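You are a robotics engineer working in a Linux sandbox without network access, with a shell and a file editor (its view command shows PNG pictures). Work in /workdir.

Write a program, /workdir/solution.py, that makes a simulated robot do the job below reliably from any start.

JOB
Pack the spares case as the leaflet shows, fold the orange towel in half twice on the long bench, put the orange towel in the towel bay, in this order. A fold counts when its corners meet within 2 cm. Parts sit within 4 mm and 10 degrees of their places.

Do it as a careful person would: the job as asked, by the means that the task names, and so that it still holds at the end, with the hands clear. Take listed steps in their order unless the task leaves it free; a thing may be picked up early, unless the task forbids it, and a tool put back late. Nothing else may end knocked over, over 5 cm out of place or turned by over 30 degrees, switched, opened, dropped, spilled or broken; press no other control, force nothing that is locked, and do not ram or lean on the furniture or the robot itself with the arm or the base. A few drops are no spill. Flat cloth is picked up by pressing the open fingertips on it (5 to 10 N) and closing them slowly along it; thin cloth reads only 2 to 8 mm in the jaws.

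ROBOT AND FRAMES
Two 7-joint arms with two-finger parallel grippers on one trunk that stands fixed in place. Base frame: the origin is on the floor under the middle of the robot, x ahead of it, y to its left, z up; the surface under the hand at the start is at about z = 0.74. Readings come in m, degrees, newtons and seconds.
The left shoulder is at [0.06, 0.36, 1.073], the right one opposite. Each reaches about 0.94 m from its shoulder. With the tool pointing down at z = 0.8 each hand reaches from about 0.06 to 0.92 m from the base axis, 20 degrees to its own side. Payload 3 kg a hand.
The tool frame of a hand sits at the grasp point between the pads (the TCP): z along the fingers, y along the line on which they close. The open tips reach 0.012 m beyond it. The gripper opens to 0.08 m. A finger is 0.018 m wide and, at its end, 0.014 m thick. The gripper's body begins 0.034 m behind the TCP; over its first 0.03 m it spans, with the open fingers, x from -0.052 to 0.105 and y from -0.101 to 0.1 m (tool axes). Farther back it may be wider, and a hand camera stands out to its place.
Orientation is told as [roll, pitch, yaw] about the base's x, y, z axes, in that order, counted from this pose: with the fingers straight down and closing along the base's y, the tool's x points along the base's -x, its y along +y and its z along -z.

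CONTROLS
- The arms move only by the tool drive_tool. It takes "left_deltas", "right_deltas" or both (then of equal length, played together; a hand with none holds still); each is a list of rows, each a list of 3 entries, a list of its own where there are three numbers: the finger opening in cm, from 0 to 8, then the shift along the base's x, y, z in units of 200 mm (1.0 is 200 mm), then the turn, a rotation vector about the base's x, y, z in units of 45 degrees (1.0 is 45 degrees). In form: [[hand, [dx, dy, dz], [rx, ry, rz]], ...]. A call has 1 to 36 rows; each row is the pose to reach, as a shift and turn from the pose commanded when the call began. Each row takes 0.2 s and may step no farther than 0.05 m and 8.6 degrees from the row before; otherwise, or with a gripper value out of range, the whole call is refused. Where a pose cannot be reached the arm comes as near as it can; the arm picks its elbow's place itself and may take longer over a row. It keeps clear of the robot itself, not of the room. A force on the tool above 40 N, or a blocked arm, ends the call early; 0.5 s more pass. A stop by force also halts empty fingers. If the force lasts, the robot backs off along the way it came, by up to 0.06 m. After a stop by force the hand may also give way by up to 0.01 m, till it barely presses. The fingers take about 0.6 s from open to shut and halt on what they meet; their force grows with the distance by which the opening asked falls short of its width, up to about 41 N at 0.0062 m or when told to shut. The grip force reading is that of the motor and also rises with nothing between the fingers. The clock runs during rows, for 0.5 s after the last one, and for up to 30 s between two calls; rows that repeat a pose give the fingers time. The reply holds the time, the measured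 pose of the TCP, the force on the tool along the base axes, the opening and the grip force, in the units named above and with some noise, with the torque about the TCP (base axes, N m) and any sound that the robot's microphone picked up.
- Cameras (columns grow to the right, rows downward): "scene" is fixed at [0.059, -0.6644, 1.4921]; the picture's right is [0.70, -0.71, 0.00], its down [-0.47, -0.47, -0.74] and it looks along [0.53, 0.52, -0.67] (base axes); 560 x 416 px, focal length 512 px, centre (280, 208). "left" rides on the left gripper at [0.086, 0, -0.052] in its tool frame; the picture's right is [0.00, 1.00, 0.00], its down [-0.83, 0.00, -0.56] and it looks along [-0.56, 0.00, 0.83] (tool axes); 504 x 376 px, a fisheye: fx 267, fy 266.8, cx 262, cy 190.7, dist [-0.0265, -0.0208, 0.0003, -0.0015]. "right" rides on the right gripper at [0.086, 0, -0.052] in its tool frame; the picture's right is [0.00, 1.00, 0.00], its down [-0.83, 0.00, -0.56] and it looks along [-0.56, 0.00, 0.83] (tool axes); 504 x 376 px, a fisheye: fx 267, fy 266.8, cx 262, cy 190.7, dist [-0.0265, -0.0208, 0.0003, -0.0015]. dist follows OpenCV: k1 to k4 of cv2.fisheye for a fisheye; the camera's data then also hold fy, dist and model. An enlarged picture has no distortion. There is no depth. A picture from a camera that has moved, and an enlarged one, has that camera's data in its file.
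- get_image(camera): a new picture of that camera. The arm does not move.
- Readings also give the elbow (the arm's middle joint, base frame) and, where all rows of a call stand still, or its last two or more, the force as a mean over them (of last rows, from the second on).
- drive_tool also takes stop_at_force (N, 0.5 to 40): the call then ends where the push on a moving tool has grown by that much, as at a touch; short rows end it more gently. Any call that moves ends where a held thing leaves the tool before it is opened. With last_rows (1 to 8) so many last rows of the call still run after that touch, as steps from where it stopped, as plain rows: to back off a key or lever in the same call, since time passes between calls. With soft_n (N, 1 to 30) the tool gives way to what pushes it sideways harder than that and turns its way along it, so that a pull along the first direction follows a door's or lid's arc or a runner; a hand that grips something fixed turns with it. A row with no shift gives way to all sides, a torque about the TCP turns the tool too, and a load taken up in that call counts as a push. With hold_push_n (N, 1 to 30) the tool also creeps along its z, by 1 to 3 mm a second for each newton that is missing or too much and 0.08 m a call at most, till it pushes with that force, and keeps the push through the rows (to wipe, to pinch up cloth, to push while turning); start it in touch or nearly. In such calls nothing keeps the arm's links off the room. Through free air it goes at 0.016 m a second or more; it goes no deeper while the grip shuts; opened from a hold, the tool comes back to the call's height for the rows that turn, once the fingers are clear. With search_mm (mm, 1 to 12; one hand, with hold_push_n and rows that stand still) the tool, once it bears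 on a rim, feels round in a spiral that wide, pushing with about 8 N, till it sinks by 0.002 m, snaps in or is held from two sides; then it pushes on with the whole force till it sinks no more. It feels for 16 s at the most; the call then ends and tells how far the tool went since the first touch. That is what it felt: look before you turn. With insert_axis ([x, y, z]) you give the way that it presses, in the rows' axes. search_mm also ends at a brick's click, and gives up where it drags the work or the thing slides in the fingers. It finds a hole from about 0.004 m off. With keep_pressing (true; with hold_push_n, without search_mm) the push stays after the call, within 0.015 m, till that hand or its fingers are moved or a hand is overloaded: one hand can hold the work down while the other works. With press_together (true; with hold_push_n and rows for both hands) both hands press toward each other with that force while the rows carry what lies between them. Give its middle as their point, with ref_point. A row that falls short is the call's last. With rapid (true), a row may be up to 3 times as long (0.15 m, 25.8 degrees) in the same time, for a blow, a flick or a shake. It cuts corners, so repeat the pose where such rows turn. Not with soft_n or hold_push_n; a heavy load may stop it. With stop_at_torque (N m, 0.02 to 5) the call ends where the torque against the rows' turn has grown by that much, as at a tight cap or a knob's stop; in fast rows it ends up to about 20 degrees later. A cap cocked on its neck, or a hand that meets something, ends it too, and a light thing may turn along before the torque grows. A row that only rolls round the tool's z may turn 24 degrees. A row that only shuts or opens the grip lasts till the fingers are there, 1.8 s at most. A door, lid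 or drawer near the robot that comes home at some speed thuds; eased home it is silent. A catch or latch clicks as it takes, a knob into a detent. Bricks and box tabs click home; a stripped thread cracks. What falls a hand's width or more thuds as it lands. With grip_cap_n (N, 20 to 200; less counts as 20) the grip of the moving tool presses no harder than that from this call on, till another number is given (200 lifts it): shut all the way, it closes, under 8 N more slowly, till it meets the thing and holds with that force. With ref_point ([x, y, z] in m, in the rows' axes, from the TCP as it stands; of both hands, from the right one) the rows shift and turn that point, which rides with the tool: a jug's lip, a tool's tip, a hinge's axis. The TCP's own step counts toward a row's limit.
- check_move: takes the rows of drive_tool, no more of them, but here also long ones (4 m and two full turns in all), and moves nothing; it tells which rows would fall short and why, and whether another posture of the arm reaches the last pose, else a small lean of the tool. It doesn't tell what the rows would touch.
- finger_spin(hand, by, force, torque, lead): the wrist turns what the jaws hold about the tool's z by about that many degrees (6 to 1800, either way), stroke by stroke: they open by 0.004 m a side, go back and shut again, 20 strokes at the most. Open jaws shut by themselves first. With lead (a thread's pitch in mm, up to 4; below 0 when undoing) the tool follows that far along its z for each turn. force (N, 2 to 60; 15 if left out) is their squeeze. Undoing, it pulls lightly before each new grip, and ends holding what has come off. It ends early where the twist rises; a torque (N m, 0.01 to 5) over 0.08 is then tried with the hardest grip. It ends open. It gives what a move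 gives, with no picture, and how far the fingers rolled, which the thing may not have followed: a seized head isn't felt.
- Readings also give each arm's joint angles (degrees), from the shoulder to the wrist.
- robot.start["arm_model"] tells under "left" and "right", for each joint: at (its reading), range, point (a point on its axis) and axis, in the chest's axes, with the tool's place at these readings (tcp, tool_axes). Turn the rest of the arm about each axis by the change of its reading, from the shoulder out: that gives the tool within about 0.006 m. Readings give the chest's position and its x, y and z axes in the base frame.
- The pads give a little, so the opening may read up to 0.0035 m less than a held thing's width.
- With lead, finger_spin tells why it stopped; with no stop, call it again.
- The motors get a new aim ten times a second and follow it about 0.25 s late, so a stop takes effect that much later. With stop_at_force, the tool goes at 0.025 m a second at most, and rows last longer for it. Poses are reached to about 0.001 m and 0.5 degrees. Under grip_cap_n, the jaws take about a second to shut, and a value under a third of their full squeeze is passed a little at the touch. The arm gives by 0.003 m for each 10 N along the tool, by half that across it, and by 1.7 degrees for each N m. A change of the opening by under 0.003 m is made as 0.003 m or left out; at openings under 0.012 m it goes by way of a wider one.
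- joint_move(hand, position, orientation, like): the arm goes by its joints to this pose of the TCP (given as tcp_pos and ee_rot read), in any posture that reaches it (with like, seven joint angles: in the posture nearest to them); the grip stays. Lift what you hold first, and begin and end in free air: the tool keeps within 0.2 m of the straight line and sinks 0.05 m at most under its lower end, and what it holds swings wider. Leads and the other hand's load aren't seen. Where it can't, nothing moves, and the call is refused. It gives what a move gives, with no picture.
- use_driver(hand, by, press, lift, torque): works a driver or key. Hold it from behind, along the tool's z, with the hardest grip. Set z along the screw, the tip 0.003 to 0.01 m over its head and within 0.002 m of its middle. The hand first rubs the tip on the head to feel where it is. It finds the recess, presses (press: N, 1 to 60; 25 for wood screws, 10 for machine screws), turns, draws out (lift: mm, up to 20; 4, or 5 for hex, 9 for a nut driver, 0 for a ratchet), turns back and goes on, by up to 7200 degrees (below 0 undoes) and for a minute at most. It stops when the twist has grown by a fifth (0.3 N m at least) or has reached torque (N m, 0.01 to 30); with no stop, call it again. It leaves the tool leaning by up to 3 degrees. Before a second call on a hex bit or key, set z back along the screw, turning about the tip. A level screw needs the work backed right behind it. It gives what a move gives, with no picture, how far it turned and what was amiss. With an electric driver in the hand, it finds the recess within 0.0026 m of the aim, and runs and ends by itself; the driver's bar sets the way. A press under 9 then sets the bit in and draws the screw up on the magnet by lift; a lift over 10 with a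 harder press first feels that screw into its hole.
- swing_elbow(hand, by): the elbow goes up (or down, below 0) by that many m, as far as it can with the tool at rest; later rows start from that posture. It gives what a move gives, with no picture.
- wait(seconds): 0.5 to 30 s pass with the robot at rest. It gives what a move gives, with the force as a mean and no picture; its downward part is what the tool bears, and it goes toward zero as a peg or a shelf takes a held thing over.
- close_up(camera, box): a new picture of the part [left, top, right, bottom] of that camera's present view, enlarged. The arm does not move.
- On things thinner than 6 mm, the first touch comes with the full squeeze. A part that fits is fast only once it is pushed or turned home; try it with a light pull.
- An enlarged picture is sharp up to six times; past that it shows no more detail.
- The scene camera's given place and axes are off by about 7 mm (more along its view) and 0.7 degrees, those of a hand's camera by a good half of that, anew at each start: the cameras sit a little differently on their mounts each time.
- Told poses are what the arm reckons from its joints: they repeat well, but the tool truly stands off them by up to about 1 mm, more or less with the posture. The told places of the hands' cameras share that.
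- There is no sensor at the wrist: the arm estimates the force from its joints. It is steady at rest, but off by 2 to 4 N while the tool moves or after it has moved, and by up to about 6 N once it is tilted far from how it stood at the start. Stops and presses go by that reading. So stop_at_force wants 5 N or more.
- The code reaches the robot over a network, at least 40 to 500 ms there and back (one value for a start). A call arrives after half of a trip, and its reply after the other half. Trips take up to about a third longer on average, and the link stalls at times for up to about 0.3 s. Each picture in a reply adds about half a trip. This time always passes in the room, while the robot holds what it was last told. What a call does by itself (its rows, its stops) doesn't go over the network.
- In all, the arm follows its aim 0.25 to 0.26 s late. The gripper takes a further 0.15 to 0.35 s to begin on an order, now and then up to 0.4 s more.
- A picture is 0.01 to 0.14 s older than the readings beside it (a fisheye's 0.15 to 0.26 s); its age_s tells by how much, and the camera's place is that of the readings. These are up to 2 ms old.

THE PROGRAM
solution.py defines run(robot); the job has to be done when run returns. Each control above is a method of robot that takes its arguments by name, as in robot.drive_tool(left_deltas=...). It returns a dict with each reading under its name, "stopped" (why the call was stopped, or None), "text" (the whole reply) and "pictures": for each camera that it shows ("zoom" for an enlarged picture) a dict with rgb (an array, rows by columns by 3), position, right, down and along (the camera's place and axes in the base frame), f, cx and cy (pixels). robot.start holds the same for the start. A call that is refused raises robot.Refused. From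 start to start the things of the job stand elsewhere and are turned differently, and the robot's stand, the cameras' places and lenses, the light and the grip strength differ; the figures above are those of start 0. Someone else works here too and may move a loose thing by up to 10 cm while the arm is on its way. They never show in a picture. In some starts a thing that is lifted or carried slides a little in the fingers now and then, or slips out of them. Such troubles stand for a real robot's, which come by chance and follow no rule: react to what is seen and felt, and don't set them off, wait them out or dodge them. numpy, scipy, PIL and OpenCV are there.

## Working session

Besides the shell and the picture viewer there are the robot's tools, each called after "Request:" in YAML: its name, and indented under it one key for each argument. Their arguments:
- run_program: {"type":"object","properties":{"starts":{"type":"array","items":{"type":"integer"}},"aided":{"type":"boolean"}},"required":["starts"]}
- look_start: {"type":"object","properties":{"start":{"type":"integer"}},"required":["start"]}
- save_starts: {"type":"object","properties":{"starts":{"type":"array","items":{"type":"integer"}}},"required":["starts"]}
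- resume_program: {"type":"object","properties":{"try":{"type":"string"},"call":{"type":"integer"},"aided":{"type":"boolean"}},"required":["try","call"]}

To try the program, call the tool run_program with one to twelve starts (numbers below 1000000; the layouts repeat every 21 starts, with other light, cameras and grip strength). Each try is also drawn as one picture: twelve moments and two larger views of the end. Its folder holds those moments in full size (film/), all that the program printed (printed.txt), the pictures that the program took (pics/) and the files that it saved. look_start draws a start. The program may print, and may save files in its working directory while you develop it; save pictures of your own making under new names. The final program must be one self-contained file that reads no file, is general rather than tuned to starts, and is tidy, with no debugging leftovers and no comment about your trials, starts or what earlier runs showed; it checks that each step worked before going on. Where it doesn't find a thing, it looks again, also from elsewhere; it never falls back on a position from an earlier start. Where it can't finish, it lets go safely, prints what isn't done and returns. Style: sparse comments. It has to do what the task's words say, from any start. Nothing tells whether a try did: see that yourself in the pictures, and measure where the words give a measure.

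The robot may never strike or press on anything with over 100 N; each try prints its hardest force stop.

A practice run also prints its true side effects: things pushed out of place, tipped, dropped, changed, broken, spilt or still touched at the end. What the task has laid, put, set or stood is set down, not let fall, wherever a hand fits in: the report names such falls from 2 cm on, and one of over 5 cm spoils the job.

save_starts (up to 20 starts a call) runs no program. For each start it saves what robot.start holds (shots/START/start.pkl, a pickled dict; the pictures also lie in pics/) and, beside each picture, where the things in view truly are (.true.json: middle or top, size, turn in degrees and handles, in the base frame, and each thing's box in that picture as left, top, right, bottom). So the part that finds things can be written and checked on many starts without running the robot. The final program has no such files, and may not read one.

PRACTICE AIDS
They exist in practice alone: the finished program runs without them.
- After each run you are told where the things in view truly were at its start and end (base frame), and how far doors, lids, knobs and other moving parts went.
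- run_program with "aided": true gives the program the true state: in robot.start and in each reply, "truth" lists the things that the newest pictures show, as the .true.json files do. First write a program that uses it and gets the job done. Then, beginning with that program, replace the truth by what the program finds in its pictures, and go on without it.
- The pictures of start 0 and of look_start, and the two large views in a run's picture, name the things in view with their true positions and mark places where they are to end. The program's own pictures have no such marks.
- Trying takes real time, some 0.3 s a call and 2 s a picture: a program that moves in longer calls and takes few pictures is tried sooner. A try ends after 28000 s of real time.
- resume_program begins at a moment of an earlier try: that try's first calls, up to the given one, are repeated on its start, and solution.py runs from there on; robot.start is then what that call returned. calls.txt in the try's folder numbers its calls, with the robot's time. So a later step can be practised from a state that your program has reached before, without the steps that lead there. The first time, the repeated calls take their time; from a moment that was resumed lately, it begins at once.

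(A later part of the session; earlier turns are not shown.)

View /workdir/runs/108_start115/film.png

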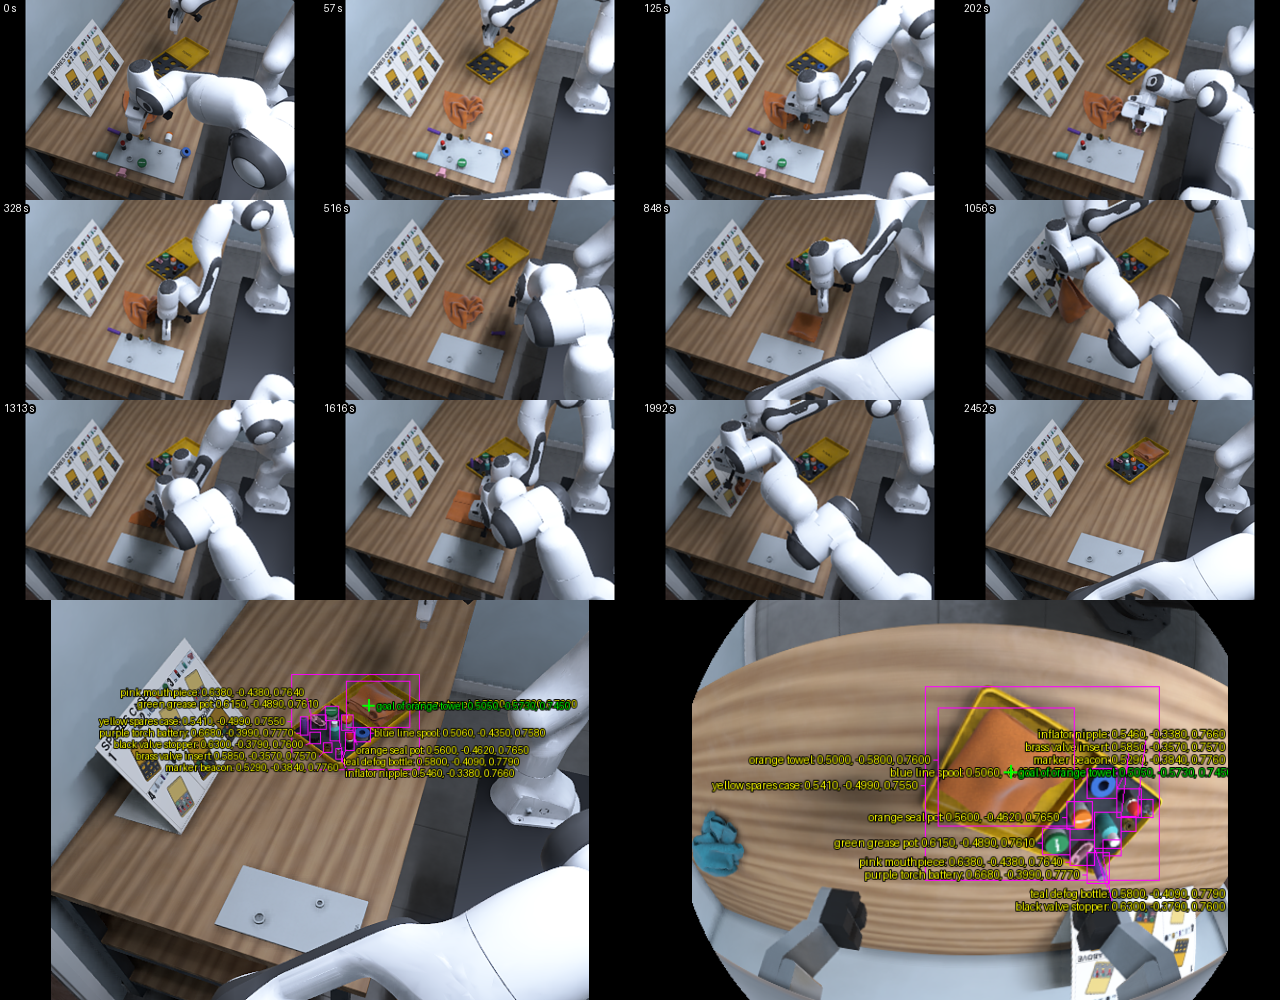

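```bash
cd /workdir; python3 -c "
import solution; print(callable(solution.run))"; grep -n '^import\|^from' solution.py; echo ---; grep -nE '\bopen\(|pickle|imwrite|imread|truth|Spy|LIMIT|SystemExit|trial|start ?[0-9]|debug' solution.py; echo ---; grep -n 'print(' solution.py | cut -c1-130; grep -c '^ *# [A-Za-z]' solution.py; wc -l solution.py; for d in runs/0[0-9][0-9]_start* runs/10[0-7]_start*; do [ -f $d/solution.py ] && ! grep -q 'truth' $d/solution.py && echo $d $(wc -l < $d/solution.py); done | head
```

```text
True
2:import copy
3:import itertools
4:from typing import NamedTuple
6:import cv2
7:import numpy as np
8:from scipy import ndimage
9:from scipy.optimize import least_squares, linear_sum_assignment, minimize
10:from scipy.spatial.transform import Rotation
---
---
1992:            print(f"Starting on the {shape.name} again: {trouble}.")
2023:                    print(f"Passing over a part for now: {trouble}.")
2613:                print("The towel lies flat, but with too little room for the hands.")
2765:                print("The first fold will not do; spreading the towel again.")
2775:        print(f"Folded twice: the corners lie {1000 * self.gap(tips):.0f} mm apart.")
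2828:            print(f"After the move to the bay the corners lie {1000 * self.gap(tips, 0):.0f} mm apart.")
2865:            print(f"Starting on the towel again: {trouble}.")
2884:        print(f"Stopped: {trouble}.")
2888:        print(f"The hands may not be clear: {trouble}.")
2890:    print("Not done: " + ", ".join(undone) + "." if undone else "Done.")
25
2890 solution.py
runs/004_start0 10
runs/005_start0 14
runs/005_start1 14
runs/005_start12 14
runs/006_start0 18
runs/007_start1 23
runs/008_start0 35
runs/009_start0 35
```

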